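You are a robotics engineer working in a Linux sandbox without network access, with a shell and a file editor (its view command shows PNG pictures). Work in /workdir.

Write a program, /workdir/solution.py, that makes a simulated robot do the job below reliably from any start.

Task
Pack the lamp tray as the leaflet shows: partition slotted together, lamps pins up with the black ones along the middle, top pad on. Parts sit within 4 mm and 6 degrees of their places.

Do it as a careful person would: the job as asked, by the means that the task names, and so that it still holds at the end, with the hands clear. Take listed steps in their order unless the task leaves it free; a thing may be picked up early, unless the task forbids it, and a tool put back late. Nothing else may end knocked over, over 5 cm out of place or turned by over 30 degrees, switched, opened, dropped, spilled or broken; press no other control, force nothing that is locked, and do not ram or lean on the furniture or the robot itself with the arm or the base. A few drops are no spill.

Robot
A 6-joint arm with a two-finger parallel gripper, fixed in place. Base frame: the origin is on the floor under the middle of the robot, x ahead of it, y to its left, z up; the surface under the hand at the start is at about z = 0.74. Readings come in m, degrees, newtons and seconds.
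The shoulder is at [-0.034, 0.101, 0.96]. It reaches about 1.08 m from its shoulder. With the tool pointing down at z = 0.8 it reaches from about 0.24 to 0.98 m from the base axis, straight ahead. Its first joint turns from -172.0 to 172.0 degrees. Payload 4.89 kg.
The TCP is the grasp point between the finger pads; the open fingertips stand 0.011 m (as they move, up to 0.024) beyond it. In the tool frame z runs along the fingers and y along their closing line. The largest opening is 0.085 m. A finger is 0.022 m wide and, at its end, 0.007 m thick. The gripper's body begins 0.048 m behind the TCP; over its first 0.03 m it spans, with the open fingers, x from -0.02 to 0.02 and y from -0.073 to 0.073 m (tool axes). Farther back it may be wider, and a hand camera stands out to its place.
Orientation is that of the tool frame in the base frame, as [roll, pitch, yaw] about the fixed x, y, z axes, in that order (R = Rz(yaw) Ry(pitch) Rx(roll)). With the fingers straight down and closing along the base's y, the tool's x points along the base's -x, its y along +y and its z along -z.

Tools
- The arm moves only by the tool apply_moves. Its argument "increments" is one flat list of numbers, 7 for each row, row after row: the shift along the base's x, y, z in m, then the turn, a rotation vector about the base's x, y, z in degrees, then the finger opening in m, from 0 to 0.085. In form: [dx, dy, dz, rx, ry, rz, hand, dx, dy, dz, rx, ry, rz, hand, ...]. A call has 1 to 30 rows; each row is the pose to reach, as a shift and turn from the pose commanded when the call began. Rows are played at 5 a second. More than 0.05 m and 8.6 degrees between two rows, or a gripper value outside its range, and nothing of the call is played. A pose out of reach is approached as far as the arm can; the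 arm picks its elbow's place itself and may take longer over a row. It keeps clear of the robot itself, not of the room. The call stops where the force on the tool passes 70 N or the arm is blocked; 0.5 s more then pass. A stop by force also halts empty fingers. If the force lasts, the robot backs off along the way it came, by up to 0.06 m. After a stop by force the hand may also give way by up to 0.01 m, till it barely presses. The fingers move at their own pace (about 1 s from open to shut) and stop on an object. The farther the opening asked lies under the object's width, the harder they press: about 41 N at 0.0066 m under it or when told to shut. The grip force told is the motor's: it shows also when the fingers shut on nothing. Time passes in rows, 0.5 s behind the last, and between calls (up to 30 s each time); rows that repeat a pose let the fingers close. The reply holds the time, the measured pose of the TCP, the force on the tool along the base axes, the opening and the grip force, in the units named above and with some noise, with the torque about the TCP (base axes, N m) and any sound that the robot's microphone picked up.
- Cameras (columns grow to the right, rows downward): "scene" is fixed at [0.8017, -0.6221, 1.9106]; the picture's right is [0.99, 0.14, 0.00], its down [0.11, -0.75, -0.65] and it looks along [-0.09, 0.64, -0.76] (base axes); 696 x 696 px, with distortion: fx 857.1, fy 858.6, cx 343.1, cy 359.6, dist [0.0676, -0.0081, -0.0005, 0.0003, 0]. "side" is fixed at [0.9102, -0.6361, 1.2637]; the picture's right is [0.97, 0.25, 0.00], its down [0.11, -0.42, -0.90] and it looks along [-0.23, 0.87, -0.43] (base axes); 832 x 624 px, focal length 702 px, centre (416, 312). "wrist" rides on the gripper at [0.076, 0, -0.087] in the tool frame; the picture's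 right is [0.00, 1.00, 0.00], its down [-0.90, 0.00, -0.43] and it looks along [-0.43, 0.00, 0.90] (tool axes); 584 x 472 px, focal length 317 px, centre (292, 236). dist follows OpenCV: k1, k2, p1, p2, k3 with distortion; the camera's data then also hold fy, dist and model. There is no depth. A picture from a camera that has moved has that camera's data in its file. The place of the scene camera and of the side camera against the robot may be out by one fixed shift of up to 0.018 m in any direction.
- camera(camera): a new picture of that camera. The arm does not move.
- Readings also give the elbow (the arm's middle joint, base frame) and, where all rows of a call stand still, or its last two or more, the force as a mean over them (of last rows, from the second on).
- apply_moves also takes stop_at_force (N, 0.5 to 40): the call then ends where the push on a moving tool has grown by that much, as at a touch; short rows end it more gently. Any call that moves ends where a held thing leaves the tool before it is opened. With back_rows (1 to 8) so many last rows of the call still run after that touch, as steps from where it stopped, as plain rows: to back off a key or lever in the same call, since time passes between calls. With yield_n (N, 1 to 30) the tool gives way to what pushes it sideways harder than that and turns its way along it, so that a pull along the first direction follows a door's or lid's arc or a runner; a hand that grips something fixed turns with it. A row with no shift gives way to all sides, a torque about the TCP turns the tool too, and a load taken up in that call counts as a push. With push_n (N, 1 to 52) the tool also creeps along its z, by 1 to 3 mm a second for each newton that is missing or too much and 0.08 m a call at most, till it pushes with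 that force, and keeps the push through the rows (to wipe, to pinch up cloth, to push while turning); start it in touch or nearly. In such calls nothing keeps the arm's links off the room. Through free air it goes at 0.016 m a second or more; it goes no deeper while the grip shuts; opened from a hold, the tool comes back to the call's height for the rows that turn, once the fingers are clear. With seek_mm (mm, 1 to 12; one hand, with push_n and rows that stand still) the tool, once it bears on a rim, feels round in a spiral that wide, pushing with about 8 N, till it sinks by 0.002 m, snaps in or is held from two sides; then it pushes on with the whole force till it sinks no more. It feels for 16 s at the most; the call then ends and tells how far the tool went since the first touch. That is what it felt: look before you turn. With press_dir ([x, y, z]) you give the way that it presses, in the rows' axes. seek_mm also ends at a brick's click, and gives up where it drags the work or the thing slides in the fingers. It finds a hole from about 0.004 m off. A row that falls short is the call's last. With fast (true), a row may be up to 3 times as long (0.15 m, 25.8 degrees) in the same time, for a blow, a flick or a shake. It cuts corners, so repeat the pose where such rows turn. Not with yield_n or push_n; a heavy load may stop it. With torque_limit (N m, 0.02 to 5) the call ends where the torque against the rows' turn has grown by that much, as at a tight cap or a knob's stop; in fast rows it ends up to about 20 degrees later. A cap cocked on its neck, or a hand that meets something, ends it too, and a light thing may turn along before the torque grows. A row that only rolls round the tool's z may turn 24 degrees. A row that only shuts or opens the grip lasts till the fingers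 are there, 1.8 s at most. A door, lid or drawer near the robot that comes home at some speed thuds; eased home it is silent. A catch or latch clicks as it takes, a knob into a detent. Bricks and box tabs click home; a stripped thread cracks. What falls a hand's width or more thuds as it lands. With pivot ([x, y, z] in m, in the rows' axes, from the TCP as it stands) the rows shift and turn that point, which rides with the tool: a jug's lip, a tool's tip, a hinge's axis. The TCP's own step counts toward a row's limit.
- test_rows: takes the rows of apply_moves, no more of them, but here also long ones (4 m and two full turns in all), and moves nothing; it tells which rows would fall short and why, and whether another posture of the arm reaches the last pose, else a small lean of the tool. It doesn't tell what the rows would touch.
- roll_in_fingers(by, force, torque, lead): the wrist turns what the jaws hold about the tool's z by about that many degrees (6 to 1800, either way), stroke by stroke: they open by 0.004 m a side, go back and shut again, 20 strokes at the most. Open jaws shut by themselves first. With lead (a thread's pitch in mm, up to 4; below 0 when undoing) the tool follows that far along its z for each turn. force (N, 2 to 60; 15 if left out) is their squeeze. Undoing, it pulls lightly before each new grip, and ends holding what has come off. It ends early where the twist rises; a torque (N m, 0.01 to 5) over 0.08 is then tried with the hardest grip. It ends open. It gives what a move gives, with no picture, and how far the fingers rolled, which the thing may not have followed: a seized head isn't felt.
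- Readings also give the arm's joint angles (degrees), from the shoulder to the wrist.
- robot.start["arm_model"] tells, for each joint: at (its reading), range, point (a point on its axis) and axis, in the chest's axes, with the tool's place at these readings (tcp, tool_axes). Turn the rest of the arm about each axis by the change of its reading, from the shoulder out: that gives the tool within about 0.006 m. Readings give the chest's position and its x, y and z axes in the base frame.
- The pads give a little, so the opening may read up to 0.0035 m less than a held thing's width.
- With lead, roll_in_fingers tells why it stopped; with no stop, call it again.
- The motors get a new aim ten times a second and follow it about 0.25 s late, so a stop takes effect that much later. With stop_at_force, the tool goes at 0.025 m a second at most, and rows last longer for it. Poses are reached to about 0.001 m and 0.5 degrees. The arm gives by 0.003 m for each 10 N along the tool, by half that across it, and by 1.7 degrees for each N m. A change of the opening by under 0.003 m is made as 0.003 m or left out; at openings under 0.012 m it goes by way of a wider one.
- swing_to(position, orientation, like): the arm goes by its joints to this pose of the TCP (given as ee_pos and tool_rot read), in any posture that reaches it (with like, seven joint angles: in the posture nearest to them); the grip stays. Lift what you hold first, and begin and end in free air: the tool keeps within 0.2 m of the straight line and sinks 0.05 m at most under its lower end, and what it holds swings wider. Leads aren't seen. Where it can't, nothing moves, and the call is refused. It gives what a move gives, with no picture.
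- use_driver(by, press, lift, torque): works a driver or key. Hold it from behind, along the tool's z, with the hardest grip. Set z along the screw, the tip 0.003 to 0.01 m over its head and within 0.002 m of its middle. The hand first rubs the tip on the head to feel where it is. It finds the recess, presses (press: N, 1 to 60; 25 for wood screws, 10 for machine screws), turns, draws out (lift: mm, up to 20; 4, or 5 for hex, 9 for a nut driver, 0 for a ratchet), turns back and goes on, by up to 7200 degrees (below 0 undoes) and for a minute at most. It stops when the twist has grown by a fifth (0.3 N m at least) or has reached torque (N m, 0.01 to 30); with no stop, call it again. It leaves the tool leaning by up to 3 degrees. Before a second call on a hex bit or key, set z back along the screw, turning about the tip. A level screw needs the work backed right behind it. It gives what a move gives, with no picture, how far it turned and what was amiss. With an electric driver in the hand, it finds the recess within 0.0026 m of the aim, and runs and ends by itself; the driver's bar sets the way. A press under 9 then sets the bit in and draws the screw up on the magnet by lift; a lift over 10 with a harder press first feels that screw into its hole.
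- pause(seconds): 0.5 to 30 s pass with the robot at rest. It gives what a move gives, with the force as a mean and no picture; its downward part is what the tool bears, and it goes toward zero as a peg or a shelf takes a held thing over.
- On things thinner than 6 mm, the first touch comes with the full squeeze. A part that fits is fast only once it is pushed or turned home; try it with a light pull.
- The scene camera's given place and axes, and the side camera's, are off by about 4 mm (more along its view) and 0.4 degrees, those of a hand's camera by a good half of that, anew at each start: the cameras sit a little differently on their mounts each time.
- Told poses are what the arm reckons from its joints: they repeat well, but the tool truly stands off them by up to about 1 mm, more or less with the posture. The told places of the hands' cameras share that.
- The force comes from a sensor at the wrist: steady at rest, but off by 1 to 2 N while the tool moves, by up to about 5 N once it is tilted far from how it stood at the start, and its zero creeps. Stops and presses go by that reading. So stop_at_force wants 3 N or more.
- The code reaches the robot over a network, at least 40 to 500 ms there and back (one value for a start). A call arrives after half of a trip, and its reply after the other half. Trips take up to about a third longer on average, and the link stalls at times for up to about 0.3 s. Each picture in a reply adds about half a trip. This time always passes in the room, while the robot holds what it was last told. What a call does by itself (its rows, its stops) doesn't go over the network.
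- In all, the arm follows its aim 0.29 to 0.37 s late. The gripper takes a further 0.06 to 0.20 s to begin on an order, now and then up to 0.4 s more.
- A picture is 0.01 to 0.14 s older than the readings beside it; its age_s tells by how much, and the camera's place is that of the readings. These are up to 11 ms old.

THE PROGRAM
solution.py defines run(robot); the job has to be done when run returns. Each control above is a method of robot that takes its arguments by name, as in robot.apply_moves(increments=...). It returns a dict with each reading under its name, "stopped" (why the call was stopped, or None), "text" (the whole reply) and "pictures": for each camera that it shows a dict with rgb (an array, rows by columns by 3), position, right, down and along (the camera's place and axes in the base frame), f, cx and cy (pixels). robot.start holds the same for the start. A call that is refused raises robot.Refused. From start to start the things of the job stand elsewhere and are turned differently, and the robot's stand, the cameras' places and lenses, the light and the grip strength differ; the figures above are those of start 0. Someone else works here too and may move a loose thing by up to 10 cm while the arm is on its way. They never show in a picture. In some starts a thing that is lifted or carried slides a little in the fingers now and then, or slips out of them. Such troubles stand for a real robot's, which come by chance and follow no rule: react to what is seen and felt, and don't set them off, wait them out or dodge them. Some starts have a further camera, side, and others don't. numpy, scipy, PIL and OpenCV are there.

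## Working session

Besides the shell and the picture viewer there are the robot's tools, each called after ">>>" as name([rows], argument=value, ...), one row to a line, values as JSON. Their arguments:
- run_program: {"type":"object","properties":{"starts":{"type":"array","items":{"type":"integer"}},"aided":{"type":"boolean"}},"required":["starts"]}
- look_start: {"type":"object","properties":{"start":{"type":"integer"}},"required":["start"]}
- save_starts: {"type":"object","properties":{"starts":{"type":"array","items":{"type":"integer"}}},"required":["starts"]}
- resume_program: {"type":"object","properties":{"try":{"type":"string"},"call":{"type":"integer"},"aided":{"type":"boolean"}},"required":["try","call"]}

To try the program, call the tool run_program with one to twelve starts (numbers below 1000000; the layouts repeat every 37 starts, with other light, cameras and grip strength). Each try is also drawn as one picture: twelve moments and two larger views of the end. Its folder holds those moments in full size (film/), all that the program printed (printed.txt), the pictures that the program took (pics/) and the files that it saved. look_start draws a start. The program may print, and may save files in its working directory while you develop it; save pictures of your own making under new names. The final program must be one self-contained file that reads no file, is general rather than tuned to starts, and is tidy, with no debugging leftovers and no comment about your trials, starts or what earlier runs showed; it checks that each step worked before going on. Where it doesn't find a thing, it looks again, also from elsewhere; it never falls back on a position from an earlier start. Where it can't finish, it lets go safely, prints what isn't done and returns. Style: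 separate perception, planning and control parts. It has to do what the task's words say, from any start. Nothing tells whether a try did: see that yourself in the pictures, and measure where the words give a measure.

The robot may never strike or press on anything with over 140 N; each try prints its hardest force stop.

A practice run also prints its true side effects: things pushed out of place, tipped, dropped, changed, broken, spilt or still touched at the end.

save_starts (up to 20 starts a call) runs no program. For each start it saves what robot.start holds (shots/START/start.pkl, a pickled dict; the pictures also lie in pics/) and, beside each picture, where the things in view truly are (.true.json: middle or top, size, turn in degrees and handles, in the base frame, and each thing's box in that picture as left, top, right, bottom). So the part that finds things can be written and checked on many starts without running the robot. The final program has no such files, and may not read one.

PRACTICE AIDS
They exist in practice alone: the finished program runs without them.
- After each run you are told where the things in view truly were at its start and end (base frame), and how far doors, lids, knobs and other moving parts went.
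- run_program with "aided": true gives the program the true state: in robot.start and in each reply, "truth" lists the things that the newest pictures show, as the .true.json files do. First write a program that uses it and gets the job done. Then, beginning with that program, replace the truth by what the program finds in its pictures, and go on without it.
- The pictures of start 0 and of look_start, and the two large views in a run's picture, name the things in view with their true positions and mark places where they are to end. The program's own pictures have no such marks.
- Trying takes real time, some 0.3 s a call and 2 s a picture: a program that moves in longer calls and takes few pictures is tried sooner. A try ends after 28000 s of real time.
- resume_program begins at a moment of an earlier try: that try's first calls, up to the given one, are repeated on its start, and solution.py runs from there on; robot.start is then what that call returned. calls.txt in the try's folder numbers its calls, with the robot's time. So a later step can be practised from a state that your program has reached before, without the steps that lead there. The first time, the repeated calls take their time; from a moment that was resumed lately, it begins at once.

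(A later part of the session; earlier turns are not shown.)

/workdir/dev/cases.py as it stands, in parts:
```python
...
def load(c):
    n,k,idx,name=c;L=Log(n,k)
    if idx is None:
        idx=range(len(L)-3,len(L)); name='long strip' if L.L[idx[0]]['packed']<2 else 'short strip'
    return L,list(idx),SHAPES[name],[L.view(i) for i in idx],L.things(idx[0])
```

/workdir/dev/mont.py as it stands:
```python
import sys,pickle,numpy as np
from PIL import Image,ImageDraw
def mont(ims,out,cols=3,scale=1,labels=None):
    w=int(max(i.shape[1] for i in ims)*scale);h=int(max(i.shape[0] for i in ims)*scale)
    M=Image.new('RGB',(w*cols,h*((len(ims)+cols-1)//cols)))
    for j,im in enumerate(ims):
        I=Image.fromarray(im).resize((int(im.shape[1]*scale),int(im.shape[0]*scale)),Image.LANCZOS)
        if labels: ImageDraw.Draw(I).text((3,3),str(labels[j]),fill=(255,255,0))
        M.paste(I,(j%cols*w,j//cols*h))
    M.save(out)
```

>>> run_program(starts=[136,137,138,139,140,141,142,143,144,145,146,147])

```text
start 136: the program ran to its end; ended at 1128 s after 496 calls; force stops 0; side effects: none; picture: runs/028_start136/film.png
truly, at the start (base frame, m): lamp tray middle [0.758, 0.2, 0.764], turned 40.0 degrees; long partition strip middle [0.861, -0.065, 0.766], turned -43.0 degrees; long partition strip middle [0.884, -0.04, 0.766], turned -43.0 degrees; short partition strip middle [0.792, -0.14, 0.766], turned -43.0 degrees; short partition strip middle [0.815, -0.115, 0.766], turned -43.0 degrees; short partition strip middle [0.838, -0.09, 0.766], turned -43.0 degrees; white spot lamp middle [0.529, 0.178, 0.769], turned 52.0 degrees; white spot lamp middle [0.324, 0.302, 0.769], turned -124.0 degrees; white spot lamp middle [0.666,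 0.036, 0.769], turned -117.0 degrees; white spot lamp middle [0.558, 0.428, 0.769], turned -59.0 degrees; black spot lamp middle [0.455, 0.249, 0.769], turned -103.0 degrees; black spot lamp middle [0.374, 0.423, 0.769], turned 153.0 degrees; black spot lamp middle [0.556, 0.31, 0.769], turned 70.0 degrees; black spot lamp middle [0.625, 0.47, 0.769], turned -125.0 degrees; white spot lamp middle [0.486, 0.387, 0.769], turned 141.0 degrees; white spot lamp middle [0.457, 0.467, 0.769], turned 40.0 degrees
truly, at the end (base frame, m): lamp tray middle [0.758, 0.2, 0.764], turned 40.0 degrees; long partition strip middle [0.741, 0.222, 0.762], turned 40.0 degrees; long partition strip middle [0.776, 0.178, 0.762], turned 40.0 degrees; short partition strip middle [0.714, 0.164, 0.762], turned -51.0 degrees; short partition strip middle [0.802, 0.237, 0.762], turned -51.0 degrees; short partition strip middle [0.758, 0.2, 0.762], turned -52.0 degrees; white spot lamp middle [0.817, 0.174, 0.773], turned 39.0 degrees; white spot lamp middle [0.656, 0.188, 0.773], turned -141.0 degrees; white spot lamp middle [0.86, 0.211, 0.773], turned -140.0 degrees; white spot lamp middle [0.773, 0.137, 0.773], turned 41.0 degrees; black spot lamp middle [0.736, 0.182, 0.773], turned -140.0 degrees; black spot lamp middle [0.693, 0.145, 0.773], turned 41.0 degrees; black spot lamp middle [0.824, 0.255, 0.773], turned 38.0 degrees; black spot lamp middle [0.779, 0.218, 0.773], turned -141.0 degrees; white spot lamp middle [0.787, 0.298, 0.773], turned 40.0 degrees; white spot lamp middle [0.743, 0.262, 0.773], turned 40.0 degrees
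The tray is packed.

start 137: the program ran to its end; ended at 1071 s after 434 calls; force stops 0; side effects: none; picture: runs/028_start137/film.png
truly, at the start (base frame, m): lamp tray middle [0.734, 0.065, 0.764], turned -38.0 degrees; long partition strip middle [0.915, -0.206, 0.766], turned -47.0 degrees; long partition strip middle [0.94, -0.183, 0.766], turned -47.0 degrees; short partition strip middle [0.84, -0.275, 0.766], turned -47.0 degrees; short partition strip middle [0.865, -0.252, 0.766], turned -47.0 degrees; short partition strip middle [0.89, -0.229, 0.766], turned -47.0 degrees; white spot lamp middle [0.497, 0.101, 0.769], turned 138.0 degrees; white spot lamp middle [0.361, 0.219, 0.769], turned 6.0 degrees; white spot lamp middle [0.822, 0.216, 0.769], turned -96.0 degrees; white spot lamp middle [0.47, 0.239, 0.769], turned -161.0 degrees; black spot lamp middle [0.419, 0.137, 0.769], turned -24.0 degrees; black spot lamp middle [0.62, 0.258, 0.769], turned -152.0 degrees; black spot lamp middle [0.54, 0.015, 0.769], turned -56.0 degrees; black spot lamp middle [0.679, 0.478, 0.769], turned 103.0 degrees; white spot lamp middle [0.637, -0.066, 0.769], turned 38.0 degrees; white spot lamp middle [0.574, 0.18, 0.769], turned -157.0 degrees
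truly, at the end (base frame, m): lamp tray middle [0.733, 0.063, 0.764], turned -37.0 degrees; long partition strip middle [0.715, 0.041, 0.762], turned -37.0 degrees; long partition strip middle [0.749, 0.086, 0.762], turned -37.0 degrees; short partition strip middle [0.778, 0.029, 0.762], turned 52.0 degrees; short partition strip middle [0.687, 0.098, 0.762], turned 53.0 degrees; short partition strip middle [0.732, 0.063, 0.762], turned 53.0 degrees; white spot lamp middle [0.63, 0.07, 0.773], turned 143.0 degrees; white spot lamp middle [0.765, -0.034, 0.773], turned -37.0 degrees; white spot lamp middle [0.745, 0.126, 0.773], turned -39.0 degrees; white spot lamp middle [0.675, 0.034, 0.773], turned 143.0 degrees; black spot lamp middle [0.755, 0.046, 0.773], turned -37.0 degrees; black spot lamp middle [0.709, 0.081, 0.773], turned 142.0 degrees; black spot lamp middle [0.664, 0.116, 0.773], turned -38.0 degrees; black spot lamp middle [0.801, 0.01, 0.773], turned 142.0 degrees; white spot lamp middle [0.7, 0.161, 0.773], turned 143.0 degrees; white spot lamp middle [0.79, 0.091, 0.773], turned 143.0 degrees
The tray is packed.

start 138: the program ran to its end; ended at 1009 s after 497 calls; force stops 0; side effects: none; picture: runs/028_start138/film.png
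truly, at the start (base frame, m): lamp tray middle [0.761, 0.063, 0.764], turned -46.0 degrees; long partition strip middle [0.9, -0.198, 0.766], turned -33.0 degrees; long partition strip middle [0.918, -0.17, 0.766], turned -33.0 degrees; short partition strip middle [0.845, -0.284, 0.766], turned -33.0 degrees; short partition strip middle [0.863, -0.255, 0.766], turned -33.0 degrees; short partition strip middle [0.881, -0.227, 0.766], turned -33.0 degrees; white spot lamp middle [0.495, 0.225, 0.769], turned 38.0 degrees; white spot lamp middle [0.378, 0.146, 0.769], turned -86.0 degrees; white spot lamp middle [0.496, 0.088, 0.769], turned -158.0 degrees; white spot lamp middle [0.568, 0.174, 0.769], turned -73.0 degrees; black spot lamp middle [0.623, -0.046, 0.769], turned -150.0 degrees; black spot lamp middle [0.696, 0.299, 0.769], turned -60.0 degrees; black spot lamp middle [0.719, 0.412, 0.769], turned 134.0 degrees; black spot lamp middle [0.634, 0.365, 0.769], turned 131.0 degrees; white spot lamp middle [0.447, 0.305, 0.769], turned 17.0 degrees; white spot lamp middle [0.616, 0.249, 0.769], turned -12.0 degrees
truly, at the end (base frame, m): lamp tray middle [0.762, 0.063, 0.764], turned -46.0 degrees; long partition strip middle [0.742, 0.043, 0.762], turned -46.0 degrees; long partition strip middle [0.782, 0.083, 0.762], turned -46.0 degrees; short partition strip middle [0.802, 0.022, 0.762], turned 44.0 degrees; short partition strip middle [0.722, 0.104, 0.762], turned 45.0 degrees; short partition strip middle [0.762, 0.064, 0.762], turned 44.0 degrees; white spot lamp middle [0.862, 0.042, 0.773], turned -46.0 degrees; white spot lamp middle [0.701, 0.044, 0.773], turned -48.0 degrees; white spot lamp middle [0.823, 0.083, 0.773], turned 134.0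 degrees; white spot lamp middle [0.743, 0.165, 0.773], turned -47.0 degrees; black spot lamp middle [0.701, 0.125, 0.773], turned 134.0 degrees; black spot lamp middle [0.741, 0.084, 0.773], turned -47.0 degrees; black spot lamp middle [0.821, 0.002, 0.773], turned 134.0 degrees; black spot lamp middle [0.781, 0.044, 0.773], turned 134.0 degrees; white spot lamp middle [0.78, -0.038, 0.773], turned -43.0 degrees; white spot lamp middle [0.661, 0.085, 0.773], turned -45.0 degrees
The tray is packed.

start 139: the program ran to its end; ended at 946 s after 459 calls; force stops 0; side effects: none; picture: runs/028_start139/film.png
truly, at the start (base frame, m): lamp tray middle [0.796, 0.039, 0.764], turned -46.0 degrees; long partition strip middle [0.908, -0.213, 0.766], turned -46.0 degrees; long partition strip middle [0.932, -0.189, 0.766], turned -46.0 degrees; short partition strip middle [0.835, -0.284, 0.766], turned -46.0 degrees; short partition strip middle [0.859, -0.26, 0.766], turned -46.0 degrees; short partition strip middle [0.884, -0.237, 0.766], turned -46.0 degrees; white spot lamp middle [0.547, 0.021, 0.769], turned 0.0 degrees; white spot lamp middle [0.393, 0.098, 0.769], turned 120.0 degrees; white spot lamp middle [0.751, -0.18, 0.769], turned -167.0 degrees; white spot lamp middle [0.723, 0.238, 0.769], turned -113.0 degrees; black spot lamp middle [0.515, 0.108, 0.769], turned -160.0 degrees; black spot lamp middle [0.46, 0.23, 0.769], turned 5.0 degrees; black spot lamp middle [0.625, 0.119, 0.769], turned 43.0 degrees; black spot lamp middle [0.642, 0.453, 0.769], turned 78.0 degrees; white spot lamp middle [0.672, -0.049, 0.769], turned -72.0 degrees; white spot lamp middle [0.568, 0.26, 0.769], turned 173.0 degrees
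truly, at the end (base frame, m): lamp tray middle [0.795, 0.039, 0.764], turned -46.0 degrees; long partition strip middle [0.774, 0.019, 0.762], turned -46.0 degrees; long partition strip middle [0.815, 0.059, 0.762], turned -46.0 degrees; short partition strip middle [0.834, -0.002, 0.762], turned 44.0 degrees; short partition strip middle [0.756, 0.08, 0.762], turned 44.0 degrees; short partition strip middle [0.795, 0.039, 0.762], turned 44.0 degrees; white spot lamp middle [0.895, 0.015, 0.773], turned -46.0 degrees; white spot lamp middle [0.812, -0.062, 0.773], turned 136.0 degrees; white spot lamp middle [0.778, 0.14, 0.773], turned 134.0 degrees; white spot lamp middle [0.855, 0.058, 0.773], turned -47.0 degrees; black spot lamp middle [0.774, 0.06, 0.773], turned 134.0 degrees; black spot lamp middle [0.814, 0.018, 0.773], turned -46.0 degrees; black spot lamp middle [0.735, 0.101, 0.773], turned -47.0 degrees; black spot lamp middle [0.853, -0.023, 0.773], turned -47.0 degrees; white spot lamp middle [0.816, 0.099, 0.773], turned -46.0 degrees; white spot lamp middle [0.734, 0.02, 0.773], turned 135.0 degrees
The tray is packed.

start 140: the program ran to its end; ended at 959 s after 441 calls; force stops 0; side effects: none; picture: runs/028_start140/film.png
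truly, at the start (base frame, m): lamp tray middle [0.825, 0.231, 0.764], turned -45.0 degrees; long partition strip middle [0.938, -0.034, 0.766], turned -41.0 degrees; long partition strip middle [0.96, -0.008, 0.766], turned -41.0 degrees; short partition strip middle [0.871, -0.111, 0.766], turned -41.0 degrees; short partition strip middle [0.893, -0.085, 0.766], turned -41.0 degrees; short partition strip middle [0.915, -0.06, 0.766], turned -41.0 degrees; white spot lamp middle [0.715, 0.114, 0.769], turned 81.0 degrees; white spot lamp middle [0.439, 0.35, 0.769], turned -180.0 degrees; white spot lamp middle [0.653, 0.312, 0.769], turned -45.0 degrees; white spot lamp middle [0.622, 0.425, 0.769], turned -82.0 degrees; black spot lamp middle [0.555, 0.225, 0.769], turned 92.0 degrees; black spot lamp middle [0.504, 0.425, 0.769], turned 10.0 degrees; black spot lamp middle [0.621, 0.16, 0.769], turned 137.0 degrees; black spot lamp middle [0.776, 0.599, 0.769], turned -123.0 degrees; white spot lamp middle [0.567, 0.348, 0.769], turned 155.0 degrees; white spot lamp middle [0.566, 0.49, 0.769], turned -166.0 degrees
truly, at the end (base frame, m): lamp tray middle [0.825, 0.231, 0.764], turned -45.0 degrees; long partition strip middle [0.804, 0.21, 0.762], turned -45.0 degrees; long partition strip middle [0.844, 0.25, 0.762], turned -45.0 degrees; short partition strip middle [0.865, 0.19, 0.762], turned 46.0 degrees; short partition strip middle [0.784, 0.27, 0.762], turned 45.0 degrees; short partition strip middle [0.824, 0.23, 0.762], turned 45.0 degrees; white spot lamp middle [0.804, 0.331, 0.773], turned 135.0 degrees; white spot lamp middle [0.845, 0.13, 0.773], turned 135.0 degrees; white spot lamp middle [0.845, 0.29, 0.773], turned -45.0 degrees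; white spot lamp middle [0.885, 0.251, 0.773], turned -45.0 degrees; black spot lamp middle [0.844, 0.211, 0.773], turned 135.0 degrees; black spot lamp middle [0.763, 0.291, 0.773], turned -43.0 degrees; black spot lamp middle [0.803, 0.25, 0.773], turned 135.0 degrees; black spot lamp middle [0.886, 0.17, 0.773], turned -43.0 degrees; white spot lamp middle [0.925, 0.211, 0.773], turned 135.0 degrees; white spot lamp middle [0.804, 0.17, 0.773], turned 135.0 degrees
The tray is packed.

start 141: the program ran to its end; ended at 1111 s after 472 calls; force stops 0; side effects: none; picture: runs/028_start141/film.png
truly, at the start (base frame, m): lamp tray middle [0.785, 0.194, 0.764], turned 137.0 degrees; long partition strip middle [0.859, -0.166, 0.766], turned -48.0 degrees; long partition strip middle [0.884, -0.143, 0.766], turned -48.0 degrees; short partition strip middle [0.784, -0.235, 0.766], turned -48.0 degrees; short partition strip middle [0.809, -0.212, 0.766], turned -48.0 degrees; short partition strip middle [0.834, -0.189, 0.766], turned -48.0 degrees; white spot lamp middle [0.693, -0.062, 0.769], turned 117.0 degrees; white spot lamp middle [0.452, 0.266, 0.769], turned -94.0 degrees; white spot lamp middle [0.379, 0.195, 0.769], turned 76.0 degrees; white spot lamp middle [0.557, 0.325, 0.769], turned -52.0 degrees; black spot lamp middle [0.575, 0.02, 0.769], turned 36.0 degrees; black spot lamp middle [0.47, 0.11, 0.769], turned -180.0 degrees; black spot lamp middle [0.577, 0.211, 0.769], turned -40.0 degrees; black spot lamp middle [0.652, 0.471, 0.769], turned 94.0 degrees; white spot lamp middle [0.645, 0.106, 0.769], turned 133.0 degrees; white spot lamp middle [0.439, 0.402, 0.769], turned 142.0 degrees
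truly, at the end (base frame, m): lamp tray middle [0.785, 0.194, 0.764], turned 138.0 degrees; long partition strip middle [0.766, 0.173, 0.762], turned -42.0 degrees; long partition strip middle [0.805, 0.215, 0.762], turned -42.0 degrees; short partition strip middle [0.827, 0.156, 0.762], turned 48.0 degrees; short partition strip middle [0.743, 0.233, 0.762], turned 48.0 degrees; short partition strip middle [0.785, 0.194, 0.762], turned 48.0 degrees; white spot lamp middle [0.802, 0.255, 0.773], turned 136.0 degrees; white spot lamp middle [0.683, 0.209, 0.773], turned -43.0 degrees; white spot lamp middle [0.81, 0.094, 0.773], turned 137.0 degrees; white spot lamp middle [0.888, 0.178, 0.773], turned -43.0 degrees; black spot lamp middle [0.765, 0.213, 0.773], turned 136.0 degrees; black spot lamp middle [0.848, 0.137, 0.773], turned 141.0 degrees; black spot lamp middle [0.721, 0.251, 0.773], turned -43.0 degrees; black spot lamp middle [0.806, 0.175, 0.773], turned 137.0 degrees; white spot lamp middle [0.761, 0.293, 0.773], turned 137.0 degrees; white spot lamp middle [0.769, 0.132, 0.773], turned 137.0 degrees
The tray is packed.

start 142: the program ran to its end; ended at 937 s after 477 calls; force stops 0; side effects: none; picture: runs/028_start142/film.png
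truly, at the start (base frame, m): lamp tray middle [0.77, 0.23, 0.764], turned 39.0 degrees; long partition strip middle [0.869, -0.024, 0.766], turned -46.0 degrees; long partition strip middle [0.893, 0.0, 0.766], turned -46.0 degrees; short partition strip middle [0.795, -0.094, 0.766], turned -46.0 degrees; short partition strip middle [0.82, -0.071, 0.766], turned -46.0 degrees; short partition strip middle [0.844, -0.047, 0.766], turned -46.0 degrees; white spot lamp middle [0.495, 0.195, 0.769], turned -15.0 degrees; white spot lamp middle [0.329, 0.327, 0.769], turned -143.0 degrees; white spot lamp middle [0.556, 0.297, 0.769], turned -137.0 degrees; white spot lamp middle [0.607, 0.465, 0.769], turned -73.0 degrees; black spot lamp middle [0.485, 0.369, 0.769], turned 117.0 degrees; black spot lamp middle [0.377, 0.393, 0.769], turned 163.0 degrees; black spot lamp middle [0.627, 0.35, 0.769], turned 52.0 degrees; black spot lamp middle [0.693, 0.624, 0.769], turned -113.0 degrees; white spot lamp middle [0.661, 0.052, 0.769], turned -30.0 degrees; white spot lamp middle [0.479, 0.469, 0.769], turned -135.0 degrees
truly, at the end (base frame, m): lamp tray middle [0.77, 0.23, 0.764], turned 39.0 degrees; long partition strip middle [0.752, 0.252, 0.762], turned 39.0 degrees; long partition strip middle [0.788, 0.208, 0.762], turned 39.0 degrees; short partition strip middle [0.726, 0.194, 0.762], turned -51.0 degrees; short partition strip middle [0.815, 0.266, 0.762], turned -51.0 degrees; short partition strip middle [0.77, 0.23, 0.762], turned -51.0 degrees; white spot lamp middle [0.74, 0.132, 0.773], turned 38.0 degrees; white spot lamp middle [0.668, 0.221, 0.773], turned -141.0 degrees; white spot lamp middle [0.829, 0.204, 0.773], turned -144.0 degrees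; white spot lamp middle [0.801, 0.329, 0.773], turned -140.0 degrees; black spot lamp middle [0.792, 0.248, 0.773], turned 39.0 degrees; black spot lamp middle [0.704, 0.177, 0.773], turned 39.0 degrees; black spot lamp middle [0.836, 0.283, 0.773], turned 36.0 degrees; black spot lamp middle [0.748, 0.211, 0.773], turned -142.0 degrees; white spot lamp middle [0.872, 0.239, 0.773], turned 38.0 degrees; white spot lamp middle [0.713, 0.256, 0.773], turned -141.0 degrees
The tray is packed.

start 143: the program ran to its end; ended at 1093 s after 513 calls; force stops 0; side effects: none; picture: runs/028_start143/film.png
truly, at the start (base frame, m): lamp tray middle [0.737, 0.235, 0.764], turned -139.0 degrees; long partition strip middle [0.82, -0.035, 0.766], turned -69.0 degrees; long partition strip middle [0.852, -0.022, 0.766], turned -69.0 degrees; short partition strip middle [0.725, -0.071, 0.766], turned -69.0 degrees; short partition strip middle [0.756, -0.059, 0.766], turned -69.0 degrees; short partition strip middle [0.788, -0.047, 0.766], turned -69.0 degrees; white spot lamp middle [0.433, 0.238, 0.769], turned 34.0 degrees; white spot lamp middle [0.309, 0.312, 0.769], turned -121.0 degrees; white spot lamp middle [0.616, 0.014, 0.769], turned -27.0 degrees; white spot lamp middle [0.448, 0.43, 0.769], turned -166.0 degrees; black spot lamp middle [0.56, 0.091, 0.769], turned 6.0 degrees; black spot lamp middle [0.352, 0.386, 0.769], turned -143.0 degrees; black spot lamp middle [0.595, 0.307, 0.769], turned 63.0 degrees; black spot lamp middle [0.53, 0.484, 0.769], turned 80.0 degrees; white spot lamp middle [0.601, 0.536, 0.769], turned -114.0 degrees; white spot lamp middle [0.456, 0.145, 0.769], turned 126.0 degrees
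truly, at the end (base frame, m): lamp tray middle [0.736, 0.235, 0.764], turned -139.0 degrees; long partition strip middle [0.717, 0.257, 0.762], turned 41.0 degrees; long partition strip middle [0.755, 0.214, 0.762], turned 41.0 degrees; short partition strip middle [0.693, 0.198, 0.762], turned -49.0 degrees; short partition strip middle [0.779, 0.273, 0.762], turned -49.0 degrees; short partition strip middle [0.736, 0.236, 0.762], turned -49.0 degrees; white spot lamp middle [0.762, 0.334, 0.773], turned 40.0 degrees; white spot lamp middle [0.634, 0.222, 0.773], turned -139.0 degrees; white spot lamp middle [0.795, 0.211, 0.773], turned 40.0 degrees; white spot lamp middle [0.72, 0.297, 0.773], turned -140.0 degrees; black spot lamp middle [0.757, 0.254, 0.773], turned 40.0 degrees; black spot lamp middle [0.671, 0.179, 0.773], turned -138.0 degrees; black spot lamp middle [0.799, 0.291, 0.773], turned 38.0 degrees; black spot lamp middle [0.714, 0.216, 0.773], turned 39.0 degrees; white spot lamp middle [0.752, 0.173, 0.773], turned -141.0 degrees; white spot lamp middle [0.708, 0.136, 0.773], turned 40.0 degrees
The tray is packed.

start 144: the program ran to its end; ended at 1387 s after 596 calls; force stops 0; side effects: none; picture: runs/028_start144/film.png
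truly, at the start (base frame, m): lamp tray middle [0.747, 0.223, 0.764], turned -71.0 degrees; long partition strip middle [0.853, -0.087, 0.766], turned -44.0 degrees; long partition strip middle [0.877, -0.062, 0.766], turned -44.0 degrees; short partition strip middle [0.782, -0.16, 0.766], turned -44.0 degrees; short partition strip middle [0.806, -0.135, 0.766], turned -44.0 degrees; short partition strip middle [0.83, -0.111, 0.766], turned -44.0 degrees; white spot lamp middle [0.696, -0.041, 0.769], turned -143.0 degrees; white spot lamp middle [0.361, 0.373, 0.769], turned 174.0 degrees; white spot lamp middle [0.521, 0.199, 0.769], turned 32.0 degrees; white spot lamp middle [0.527, 0.312, 0.769], turned 154.0 degrees; black spot lamp middle [0.427, 0.266, 0.769], turned -114.0 degrees; black spot lamp middle [0.502, 0.097, 0.769], turned 164.0 degrees; black spot lamp middle [0.72, 0.502, 0.769], turned -144.0 degrees; black spot lamp middle [0.508, 0.445, 0.769], turned 113.0 degrees; white spot lamp middle [0.66, 0.06, 0.769], turned -136.0 degrees; white spot lamp middle [0.393, 0.465, 0.769], turned -179.0 degrees
truly, at the end (base frame, m): lamp tray middle [0.746, 0.223, 0.764], turned -71.0 degrees; long partition strip middle [0.719, 0.213, 0.762], turned -71.0 degrees; long partition strip middle [0.773, 0.233, 0.762], turned -71.0 degrees; short partition strip middle [0.765, 0.169, 0.762], turned 20.0 degrees; short partition strip middle [0.727, 0.277, 0.762], turned 20.0 degrees; short partition strip middle [0.746, 0.223, 0.762], turned 19.0 degrees; white spot lamp middle [0.827, 0.16, 0.773], turned -68.0 degrees; white spot lamp middle [0.702, 0.177, 0.773], turned 108.0 degrees; white spot lamp middle [0.791, 0.269, 0.773], turned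 109.0 degrees; white spot lamp middle [0.809, 0.215, 0.773], turned 109.0 degrees; black spot lamp middle [0.774, 0.142, 0.773], turned -70.0 degrees; black spot lamp middle [0.718, 0.304, 0.773], turned 109.0 degrees; black spot lamp middle [0.755, 0.196, 0.773], turned 110.0 degrees; black spot lamp middle [0.737, 0.25, 0.773], turned 109.0 degrees; white spot lamp middle [0.772, 0.323, 0.773], turned -70.0 degrees; white spot lamp middle [0.72, 0.123, 0.773], turned 110.0 degrees
The tray is packed.

start 145: the program ran to its end; ended at 974 s after 452 calls; force stops 0; side effects: none; picture: runs/028_start145/film.png
truly, at the start (base frame, m): lamp tray middle [0.745, 0.138, 0.764], turned -45.0 degrees; long partition strip middle [0.866, -0.178, 0.766], turned -51.0 degrees; long partition strip middle [0.892, -0.157, 0.766], turned -51.0 degrees; short partition strip middle [0.787, -0.242, 0.766], turned -51.0 degrees; short partition strip middle [0.813, -0.221, 0.766], turned -51.0 degrees; short partition strip middle [0.839, -0.199, 0.766], turned -51.0 degrees; white spot lamp middle [0.46, 0.115, 0.769], turned -32.0 degrees; white spot lamp middle [0.311, 0.278, 0.769], turned -81.0 degrees; white spot lamp middle [0.499, 0.224, 0.769], turned 119.0 degrees; white spot lamp middle [0.654, 0.013, 0.769], turned -167.0 degrees; black spot lamp middle [0.38, 0.206, 0.769], turned -50.0 degrees; black spot lamp middle [0.413, 0.3, 0.769], turned 6.0 degrees; black spot lamp middle [0.608, 0.254, 0.769], turned 64.0 degrees; black spot lamp middle [0.562, 0.338, 0.769], turned 127.0 degrees; white spot lamp middle [0.612, 0.086, 0.769], turned 46.0 degrees; white spot lamp middle [0.456, 0.377, 0.769], turned -162.0 degrees
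truly, at the end (base frame, m): lamp tray middle [0.745, 0.138, 0.764], turned -44.0 degrees; long partition strip middle [0.725, 0.117, 0.762], turned -44.0 degrees; long partition strip middle [0.764, 0.158, 0.762], turned -44.0 degrees; short partition strip middle [0.785, 0.098, 0.762], turned 46.0 degrees; short partition strip middle [0.704, 0.177, 0.762], turned 46.0 degrees; short partition strip middle [0.744, 0.138, 0.762], turned 46.0 degrees; white spot lamp middle [0.846, 0.118, 0.773], turned -44.0 degrees; white spot lamp middle [0.725, 0.077, 0.773], turned -44.0 degrees; white spot lamp middle [0.806, 0.158, 0.773], turned 135.0 degrees; white spot lamp middle [0.765, 0.199, 0.773], turned 136.0 degrees; black spot lamp middle [0.806, 0.077, 0.773], turned -45.0 degrees; black spot lamp middle [0.764, 0.117, 0.773], turned -44.0 degrees; black spot lamp middle [0.684, 0.198, 0.773], turned 136.0 degrees; black spot lamp middle [0.724, 0.157, 0.773], turned 136.0 degrees; white spot lamp middle [0.723, 0.239, 0.773], turned 134.0 degrees; white spot lamp middle [0.685, 0.117, 0.773], turned 136.0 degrees
The tray is packed.

start 146: the program ran to its end; ended at 868 s after 437 calls; force stops 0; side effects: none; picture: runs/028_start146/film.png
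truly, at the start (base frame, m): lamp tray middle [0.716, 0.264, 0.764], turned -44.0 degrees; long partition strip middle [0.835, 0.01, 0.766], turned -61.0 degrees; long partition strip middle [0.865, 0.026, 0.766], turned -61.0 degrees; short partition strip middle [0.746, -0.039, 0.766], turned -61.0 degrees; short partition strip middle [0.775, -0.022, 0.766], turned -61.0 degrees; short partition strip middle [0.805, -0.006, 0.766], turned -61.0 degrees; white spot lamp middle [0.499, 0.336, 0.769], turned -41.0 degrees; white spot lamp middle [0.329, 0.406, 0.769], turned 22.0 degrees; white spot lamp middle [0.646, 0.472, 0.769], turned -106.0 degrees; white spot lamp middle [0.531, 0.194, 0.769], turned -178.0 degrees; black spot lamp middle [0.656, 0.115, 0.769], turned 66.0 degrees; black spot lamp middle [0.398, 0.46, 0.769], turned 10.0 degrees; black spot lamp middle [0.554, 0.391, 0.769], turned -44.0 degrees; black spot lamp middle [0.554, 0.5, 0.769], turned 112.0 degrees; white spot lamp middle [0.455, 0.401, 0.769], turned 135.0 degrees; white spot lamp middle [0.471, 0.553, 0.769], turned -177.0 degrees
truly, at the end (base frame, m): lamp tray middle [0.716, 0.264, 0.764], turned -43.0 degrees; long partition strip middle [0.697, 0.243, 0.762], turned -43.0 degrees; long partition strip middle [0.736, 0.285, 0.762], turned -43.0 degrees; short partition strip middle [0.758, 0.225, 0.762], turned 47.0 degrees; short partition strip middle [0.675, 0.303, 0.762], turned 47.0 degrees; short partition strip middle [0.716, 0.264, 0.762], turned 47.0 degrees; white spot lamp middle [0.776, 0.286, 0.773], turned -43.0 degrees; white spot lamp middle [0.74, 0.164, 0.773], turned -44.0 degrees; white spot lamp middle [0.734, 0.324, 0.773], turned -44.0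 degrees; white spot lamp middle [0.693, 0.364, 0.773], turned 138.0 degrees; black spot lamp middle [0.654, 0.322, 0.773], turned 137.0 degrees; black spot lamp middle [0.778, 0.204, 0.773], turned -42.0 degrees; black spot lamp middle [0.694, 0.282, 0.773], turned -44.0 degrees; black spot lamp middle [0.737, 0.244, 0.773], turned 137.0 degrees; white spot lamp middle [0.817, 0.247, 0.773], turned 138.0 degrees; white spot lamp middle [0.656, 0.242, 0.773], turned 137.0 degrees
The tray is packed.

start 147: the program ran to its end; ended at 895 s after 439 calls; force stops 0; side effects: none; picture: runs/028_start147/film.png
truly, at the start (base frame, m): lamp tray middle [0.864, 0.164, 0.764], turned 59.0 degrees; long partition strip middle [1.001, -0.078, 0.766], turned -40.0 degrees; long partition strip middle [1.023, -0.052, 0.766], turned -40.0 degrees; short partition strip middle [0.935, -0.156, 0.766], turned -40.0 degrees; short partition strip middle [0.957, -0.13, 0.766], turned -40.0 degrees; short partition strip middle [0.979, -0.104, 0.766], turned -40.0 degrees; white spot lamp middle [0.609, 0.179, 0.769], turned -24.0 degrees; white spot lamp middle [0.512, 0.292, 0.769], turned 84.0 degrees; white spot lamp middle [0.748, 0.594, 0.769], turned 1.0 degrees; white spot lamp middle [0.655, 0.39, 0.769], turned -84.0 degrees; black spot lamp middle [0.665, 0.098, 0.769], turned -118.0 degrees; black spot lamp middle [0.54, 0.39, 0.769], turned 10.0 degrees; black spot lamp middle [0.723, 0.324, 0.769], turned 137.0 degrees; black spot lamp middle [0.798, 0.507, 0.769], turned 88.0 degrees; white spot lamp middle [0.654, 0.27, 0.769], turned 86.0 degrees; white spot lamp middle [0.588, 0.469, 0.769], turned -164.0 degrees
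truly, at the end (base frame, m): lamp tray middle [0.864, 0.165, 0.764], turned 59.0 degrees; long partition strip middle [0.839, 0.18, 0.762], turned -121.0 degrees; long partition strip middle [0.887, 0.15, 0.762], turned -121.0 degrees; short partition strip middle [0.833, 0.116, 0.762], turned -32.0 degrees; short partition strip middle [0.893, 0.214, 0.762], turned -31.0 degrees; short partition strip middle [0.864, 0.165, 0.762], turned -31.0 degrees; white spot lamp middle [0.926, 0.16, 0.773], turned -120.0 degrees; white spot lamp middle [0.83, 0.219, 0.773], turned 58.0 degrees; white spot lamp middle [0.77, 0.123, 0.773], turned -121.0 degrees; white spot lamp middle [0.868, 0.061, 0.773], turned -120.0 degrees; black spot lamp middle [0.906, 0.238, 0.773], turned -121.0 degrees; black spot lamp middle [0.819, 0.092, 0.773], turned 59.0 degrees; black spot lamp middle [0.878, 0.19, 0.773], turned 58.0 degrees; black spot lamp middle [0.848, 0.14, 0.773], turned 59.0 degrees; white spot lamp middle [0.957, 0.209, 0.773], turned 58.0 degrees; white spot lamp middle [0.8, 0.17, 0.773], turned -121.0 degrees
The tray is packed.
```

```bash
cd /workdir && ls runs/028_start136 runs/028_start136/film; ls runs/028_start136/pics | tail -4; for d in runs/028_start*; do echo $d $(grep -ci "left the tool\|slipped\|thud" $d/calls.txt); done; grep -i "left the tool\|slipped\|thud" runs/028_start*/calls.txt | cut -c1-220 | head -20; head -5 runs/028_start144/calls.txt | cut -c1-200
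cat > dev/ends2.py <<'E'
import sys,glob,numpy as np
from PIL import Image
from mont import mont
ims=[];lab=[]
for d in sorted(glob.glob('/workdir/runs/%03d_start*'%int(sys.argv[1]))):
    p=sorted(glob.glob(d+'/pics/*wrist.png'))[-1]
    ims.append(np.array(Image.open(p).convert('RGB')));lab.append(d.split('start')[1])
mont(ims,'/workdir/v/a.png',4,0.72,lab)
E
cd dev && python3 ends2.py 28
```

```text
runs/028_start136:
calls.txt
film
film.png
pics
printed.txt
solution.py

runs/028_start136/film:
00_0s.png
01_42s.png
02_81s.png
03_134s.png
04_194s.png
05_305s.png
06_418s.png
07_619s.png
08_725s.png
09_876s.png
10_983s.png
11_1128s.png
537_wrist.json
537_wrist.png
549_wrist.json
549_wrist.png
runs/028_start136 0
runs/028_start137 0
runs/028_start138 0
runs/028_start139 0
runs/028_start140 0
runs/028_start141 0
runs/028_start142 0
runs/028_start143 0
runs/028_start144 0
runs/028_start145 0
runs/028_start146 0
runs/028_start147 0
1 0.2 s camera
2 5.0 s apply_moves
3 5.3 s camera
4 10.0 s apply_moves
5 10.3 s camera
```

View /workdir/v/a.png

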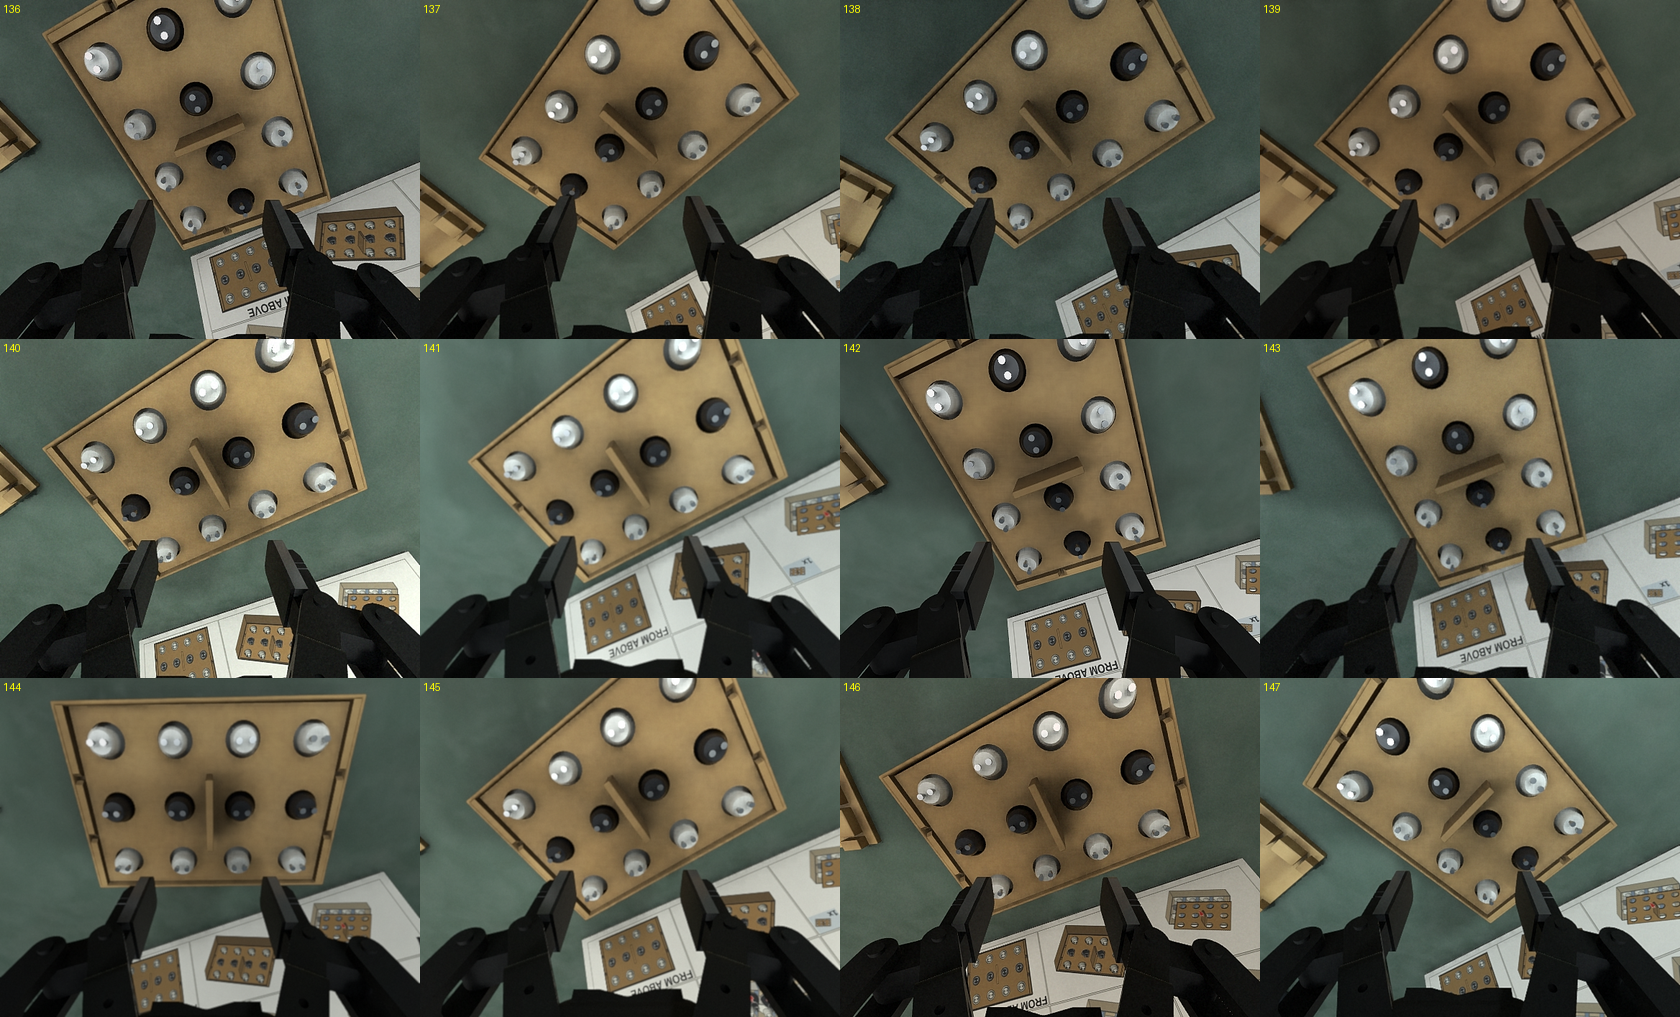

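View /workdir/runs/028_start144/film.png

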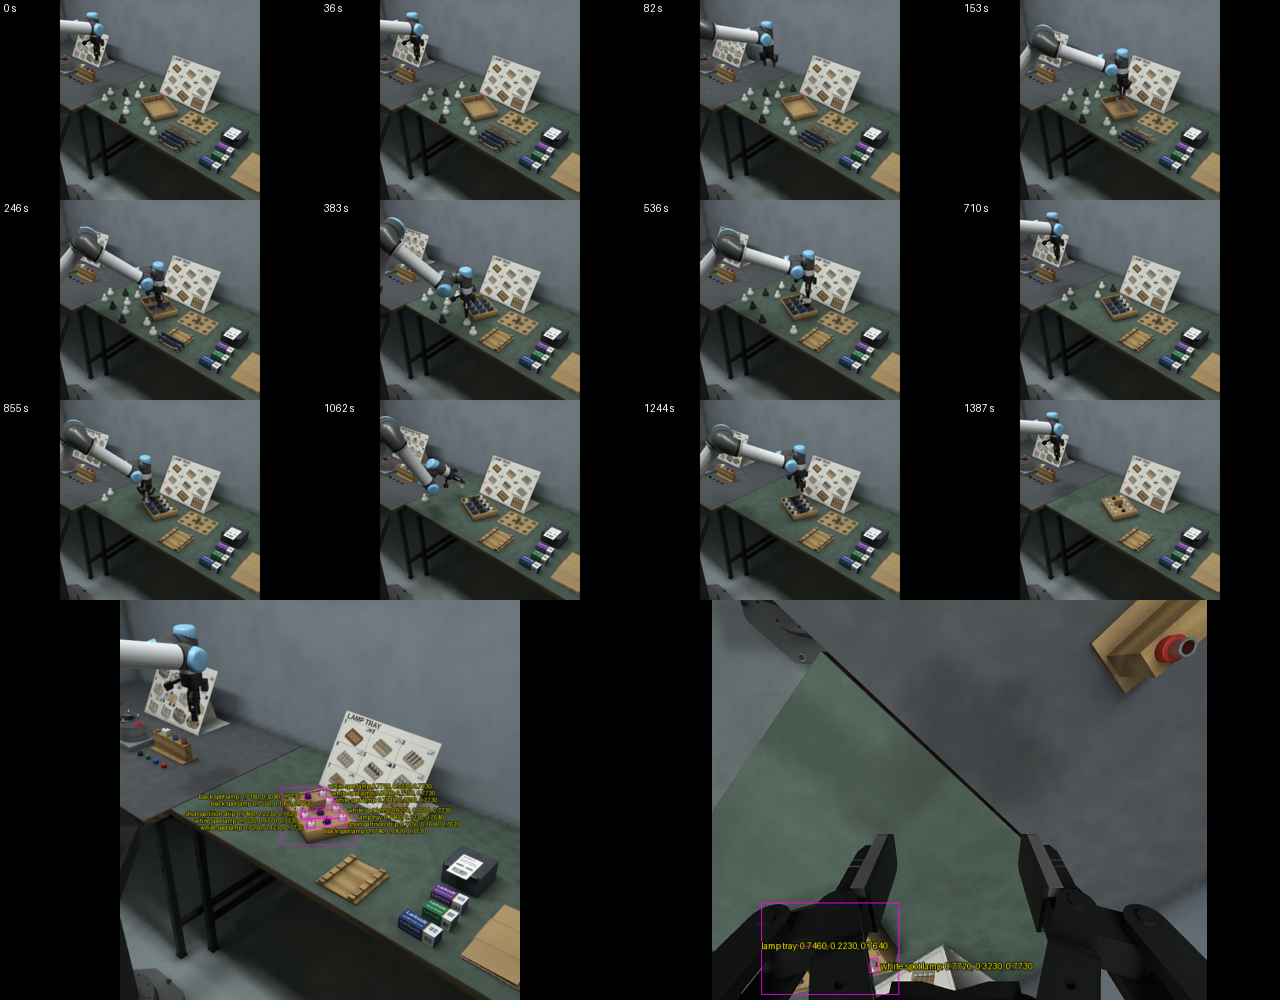

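```bash
cd /workdir/dev && cat > meas.py <<'E'
import numpy as np
D={
136:"758 200 40|741 222 40;776 178 40|714 164 -51;802 237 -51;758 200 -52|817 174 39;656 188 -141;860 211 -140;773 137 41;787 298 40;743 262 40|736 182 -140;693 145 41;824 255 38;779 218 -141",
137:"733 63 -37|715 41 -37;749 86 -37|778 29 52;687 98 53;732 63 53|630 70 143;765 -34 -37;745 126 -39;675 34 143;700 161 143;790 91 143|755 46 -37;709 81 142;664 116 -38;801 10 142",
138:"762 63 -46|742 43 -46;782 83 -46|802 22 44;722 104 45;762 64 44|862 42 -46;701 44 -48;823 83 134;743 165 -47;780 -38 -43;661 85 -45|701 125 134;741 84 -47;821 2 134;781 44 134",
139:"795 39 -46|774 19 -46;815 59 -46|834 -2 44;756 80 44;795 39 44|895 15 -46;812 -62 136;778 140 134;855 58 -47;816 99 -46;734 20 135|774 60 134;814 18 -46;735 101 -47;853 -23 -47",
140:"825 231 -45|804 210 -45;844 250 -45|865 190 46;784 270 45;824 230 45|804 331 135;845 130 135;845 290 -45;885 251 -45;925 211 135;804 170 135|844 211 135;763 291 -43;803 250 135;886 170 -43",
141:"785 194 138|766 173 -42;805 215 -42|827 156 48;743 233 48;785 194 48|802 255 136;683 209 -43;810 94 137;888 178 -43;761 293 137;769 132 137|765 213 136;848 137 141;721 251 -43;806 175 137",
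142:"770 230 39|752 252 39;788 208 39|726 194 -51;815 266 -51;770 230 -51|740 132 38;668 221 -141;829 204 -144;801 329 -140;872 239 38;713 256 -141|792 248 39;704 177 39;836 283 36;748 211 -142",
143:"736 235 -139|717 257 41;755 214 41|693 198 -49;779 273 -49;736 236 -49|762 334 40;634 222 -139;795 211 40;720 297 -140;752 173 -141;708 136 40|757 254 40;671 179 -138;799 291 38;714 216 39",
144:"746 223 -71|719 213 -71;773 233 -71|765 169 20;727 277 20;746 223 19|827 160 -68;702 177 108;791 269 109;809 215 109;772 323 -70;720 123 110|774 142 -70;718 304 109;755 196 110;737 250 109",
145:"745 138 -44|725 117 -44;764 158 -44|785 98 46;704 177 46;744 138 46|846 118 -44;725 77 -44;806 158 135;765 199 136;723 239 134;685 117 136|806 77 -45;764 117 -44;684 198 136;724 157 136",
146:"716 264 -43|697 243 -43;736 285 -43|758 225 47;675 303 47;716 264 47|776 286 -43;740 164 -44;734 324 -44;693 364 138;817 247 138;656 242 137|654 322 137;778 204 -42;694 282 -44;737 244 137",
147:"864 165 59|839 180 -121;887 150 -121|833 116 -32;893 214 -31;864 165 -31|926 160 -120;830 219 58;770 123 -121;868 61 -120;957 209 58;800 170 -121|906 238 -121;819 92 59;878 190 58;848 140 59"}
P=57;C=P*np.array([-1.5,-.5,.5,1.5])
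places=[([(0,P/2),(0,-P/2)],0),([(-P,0),(0,0),(P,0)],90),([(x,y) for x in C for y in(-P,P)],0),([(x,0) for x in C],0)]
for k,s in D.items():
    g=[np.array([[float(v) for v in p.split()] for p in q.split(';')]) for q in s.split('|')]
    t=g[0][0];a=np.radians(t[2]);R=np.array([[np.cos(a),-np.sin(a)],[np.sin(a),np.cos(a)]])
    md=ma=0
    for parts,(pl,yaw) in zip(g[1:],places):
        for p in parts:
            l=(p[:2]-t[:2])@R
            md=max(md,np.linalg.norm(np.array(pl)-l,axis=1).min());ma=max(ma,abs((p[2]-t[2]-yaw+90)%180-90))
    print(k,'worst %.1f mm %.0f deg'%(md,ma))
E
python3 meas.py
cat > strays.py <<'E'
import sys,glob,json,numpy as np
for d in sorted(glob.glob('/workdir/runs/%03d_start*'%int(sys.argv[1]))):
    out=[]
    for p in sorted(glob.glob(d+'/pics/*wrist.json')):
        j=json.load(open(p))
        out.append((p.split('/')[-1][:3],j))
    if len(sys.argv)>2: print(out[0]);break
    # stray views: tool tilted 8 deg, high
    hits=[]
    for n,j in out:
        al=np.array(j['along']);dn=np.array(j['down'])
        z=0.9026*al-0.4305*dn
        tilt=np.degrees(np.arccos(-z[2]/np.linalg.norm(z)))
        if j['position'][2]>1.03 and min(abs(tilt-8-5*k) for k in range(6))<0.8: hits.append(n)
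    print(d[-3:],len(out),hits)
E
python3 strays.py 28 x; python3 strays.py 28
```

```text
136 worst 1.3 mm 2 deg
137 worst 2.0 mm 2 deg
138 worst 1.7 mm 3 deg
139 worst 2.1 mm 2 deg
140 worst 2.2 mm 2 deg
141 worst 1.8 mm 3 deg
142 worst 1.1 mm 3 deg
143 worst 1.5 mm 3 deg
144 worst 1.0 mm 3 deg
145 worst 1.9 mm 2 deg
146 worst 1.8 mm 1 deg
147 worst 2.2 mm 1 deg
('000', {'position': [0.3057, 0.2483, 1.1788], 'right': [0.0016, 1.0, 0.0015], 'down': [0.9027, -0.0021, 0.4303], 'along': [0.4303, 0.0007, -0.9027], 'f': 317.1, 'cx': 292.0, 'cy': 236.0, 'age_s': 0.029})
136 106 ['235', '238', '240', '269', '271', '273']
137 94 []
138 109 ['203', '206', '208']
139 99 []
140 94 []
141 99 []
142 103 []
143 112 ['067', '069', '072']
144 147 ['232', '234', '237', '445', '447', '449', '463', '465', '467', '484', '486', '489', '513', '515', '517']
145 101 ['430', '432', '434']
146 92 []
147 92 []
```

```bash
cd /workdir/dev && cat > around.py <<'E'
import sys,glob,numpy as np
from PIL import Image
from mont import mont
ims=[];lab=[]
for s,n in [(136,235),(136,269),(138,203),(143,67),(144,232),(144,445),(145,430)]:
    ps=sorted(glob.glob('/workdir/runs/028_start%d/pics/*wrist.png'%s))
    k=[int(p.split('/')[-1][:3]) for p in ps].index(n)
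    for p in (ps[k-2],ps[k-1],ps[k+1],ps[k+3]):
        ims.append(np.array(Image.open(p).convert('RGB')));lab.append('%d %s'%(s,p.split('/')[-1][:3]))
mont(ims[:16],'/workdir/v/a.png',4,0.66,lab[:16]);mont(ims[16:],'/workdir/v/b.png',4,0.66,lab[16:])
E
python3 around.py; cd ..; for s in 136 137 138 139 140 141 142 143 144 145 146 147; do echo $s pauses: $(grep pause runs/028_start$s/calls.txt | awk '{printf "%s ",$1}'); done
```

```text
136 pauses: 153 196 222
137 pauses:
138 pauses: 442
139 pauses:
140 pauses:
141 pauses: 84 86
142 pauses: 85 128 245
143 pauses: 39 41 113 270
144 pauses: 194 333 395 412 431 481
145 pauses:
146 pauses:
147 pauses:
```

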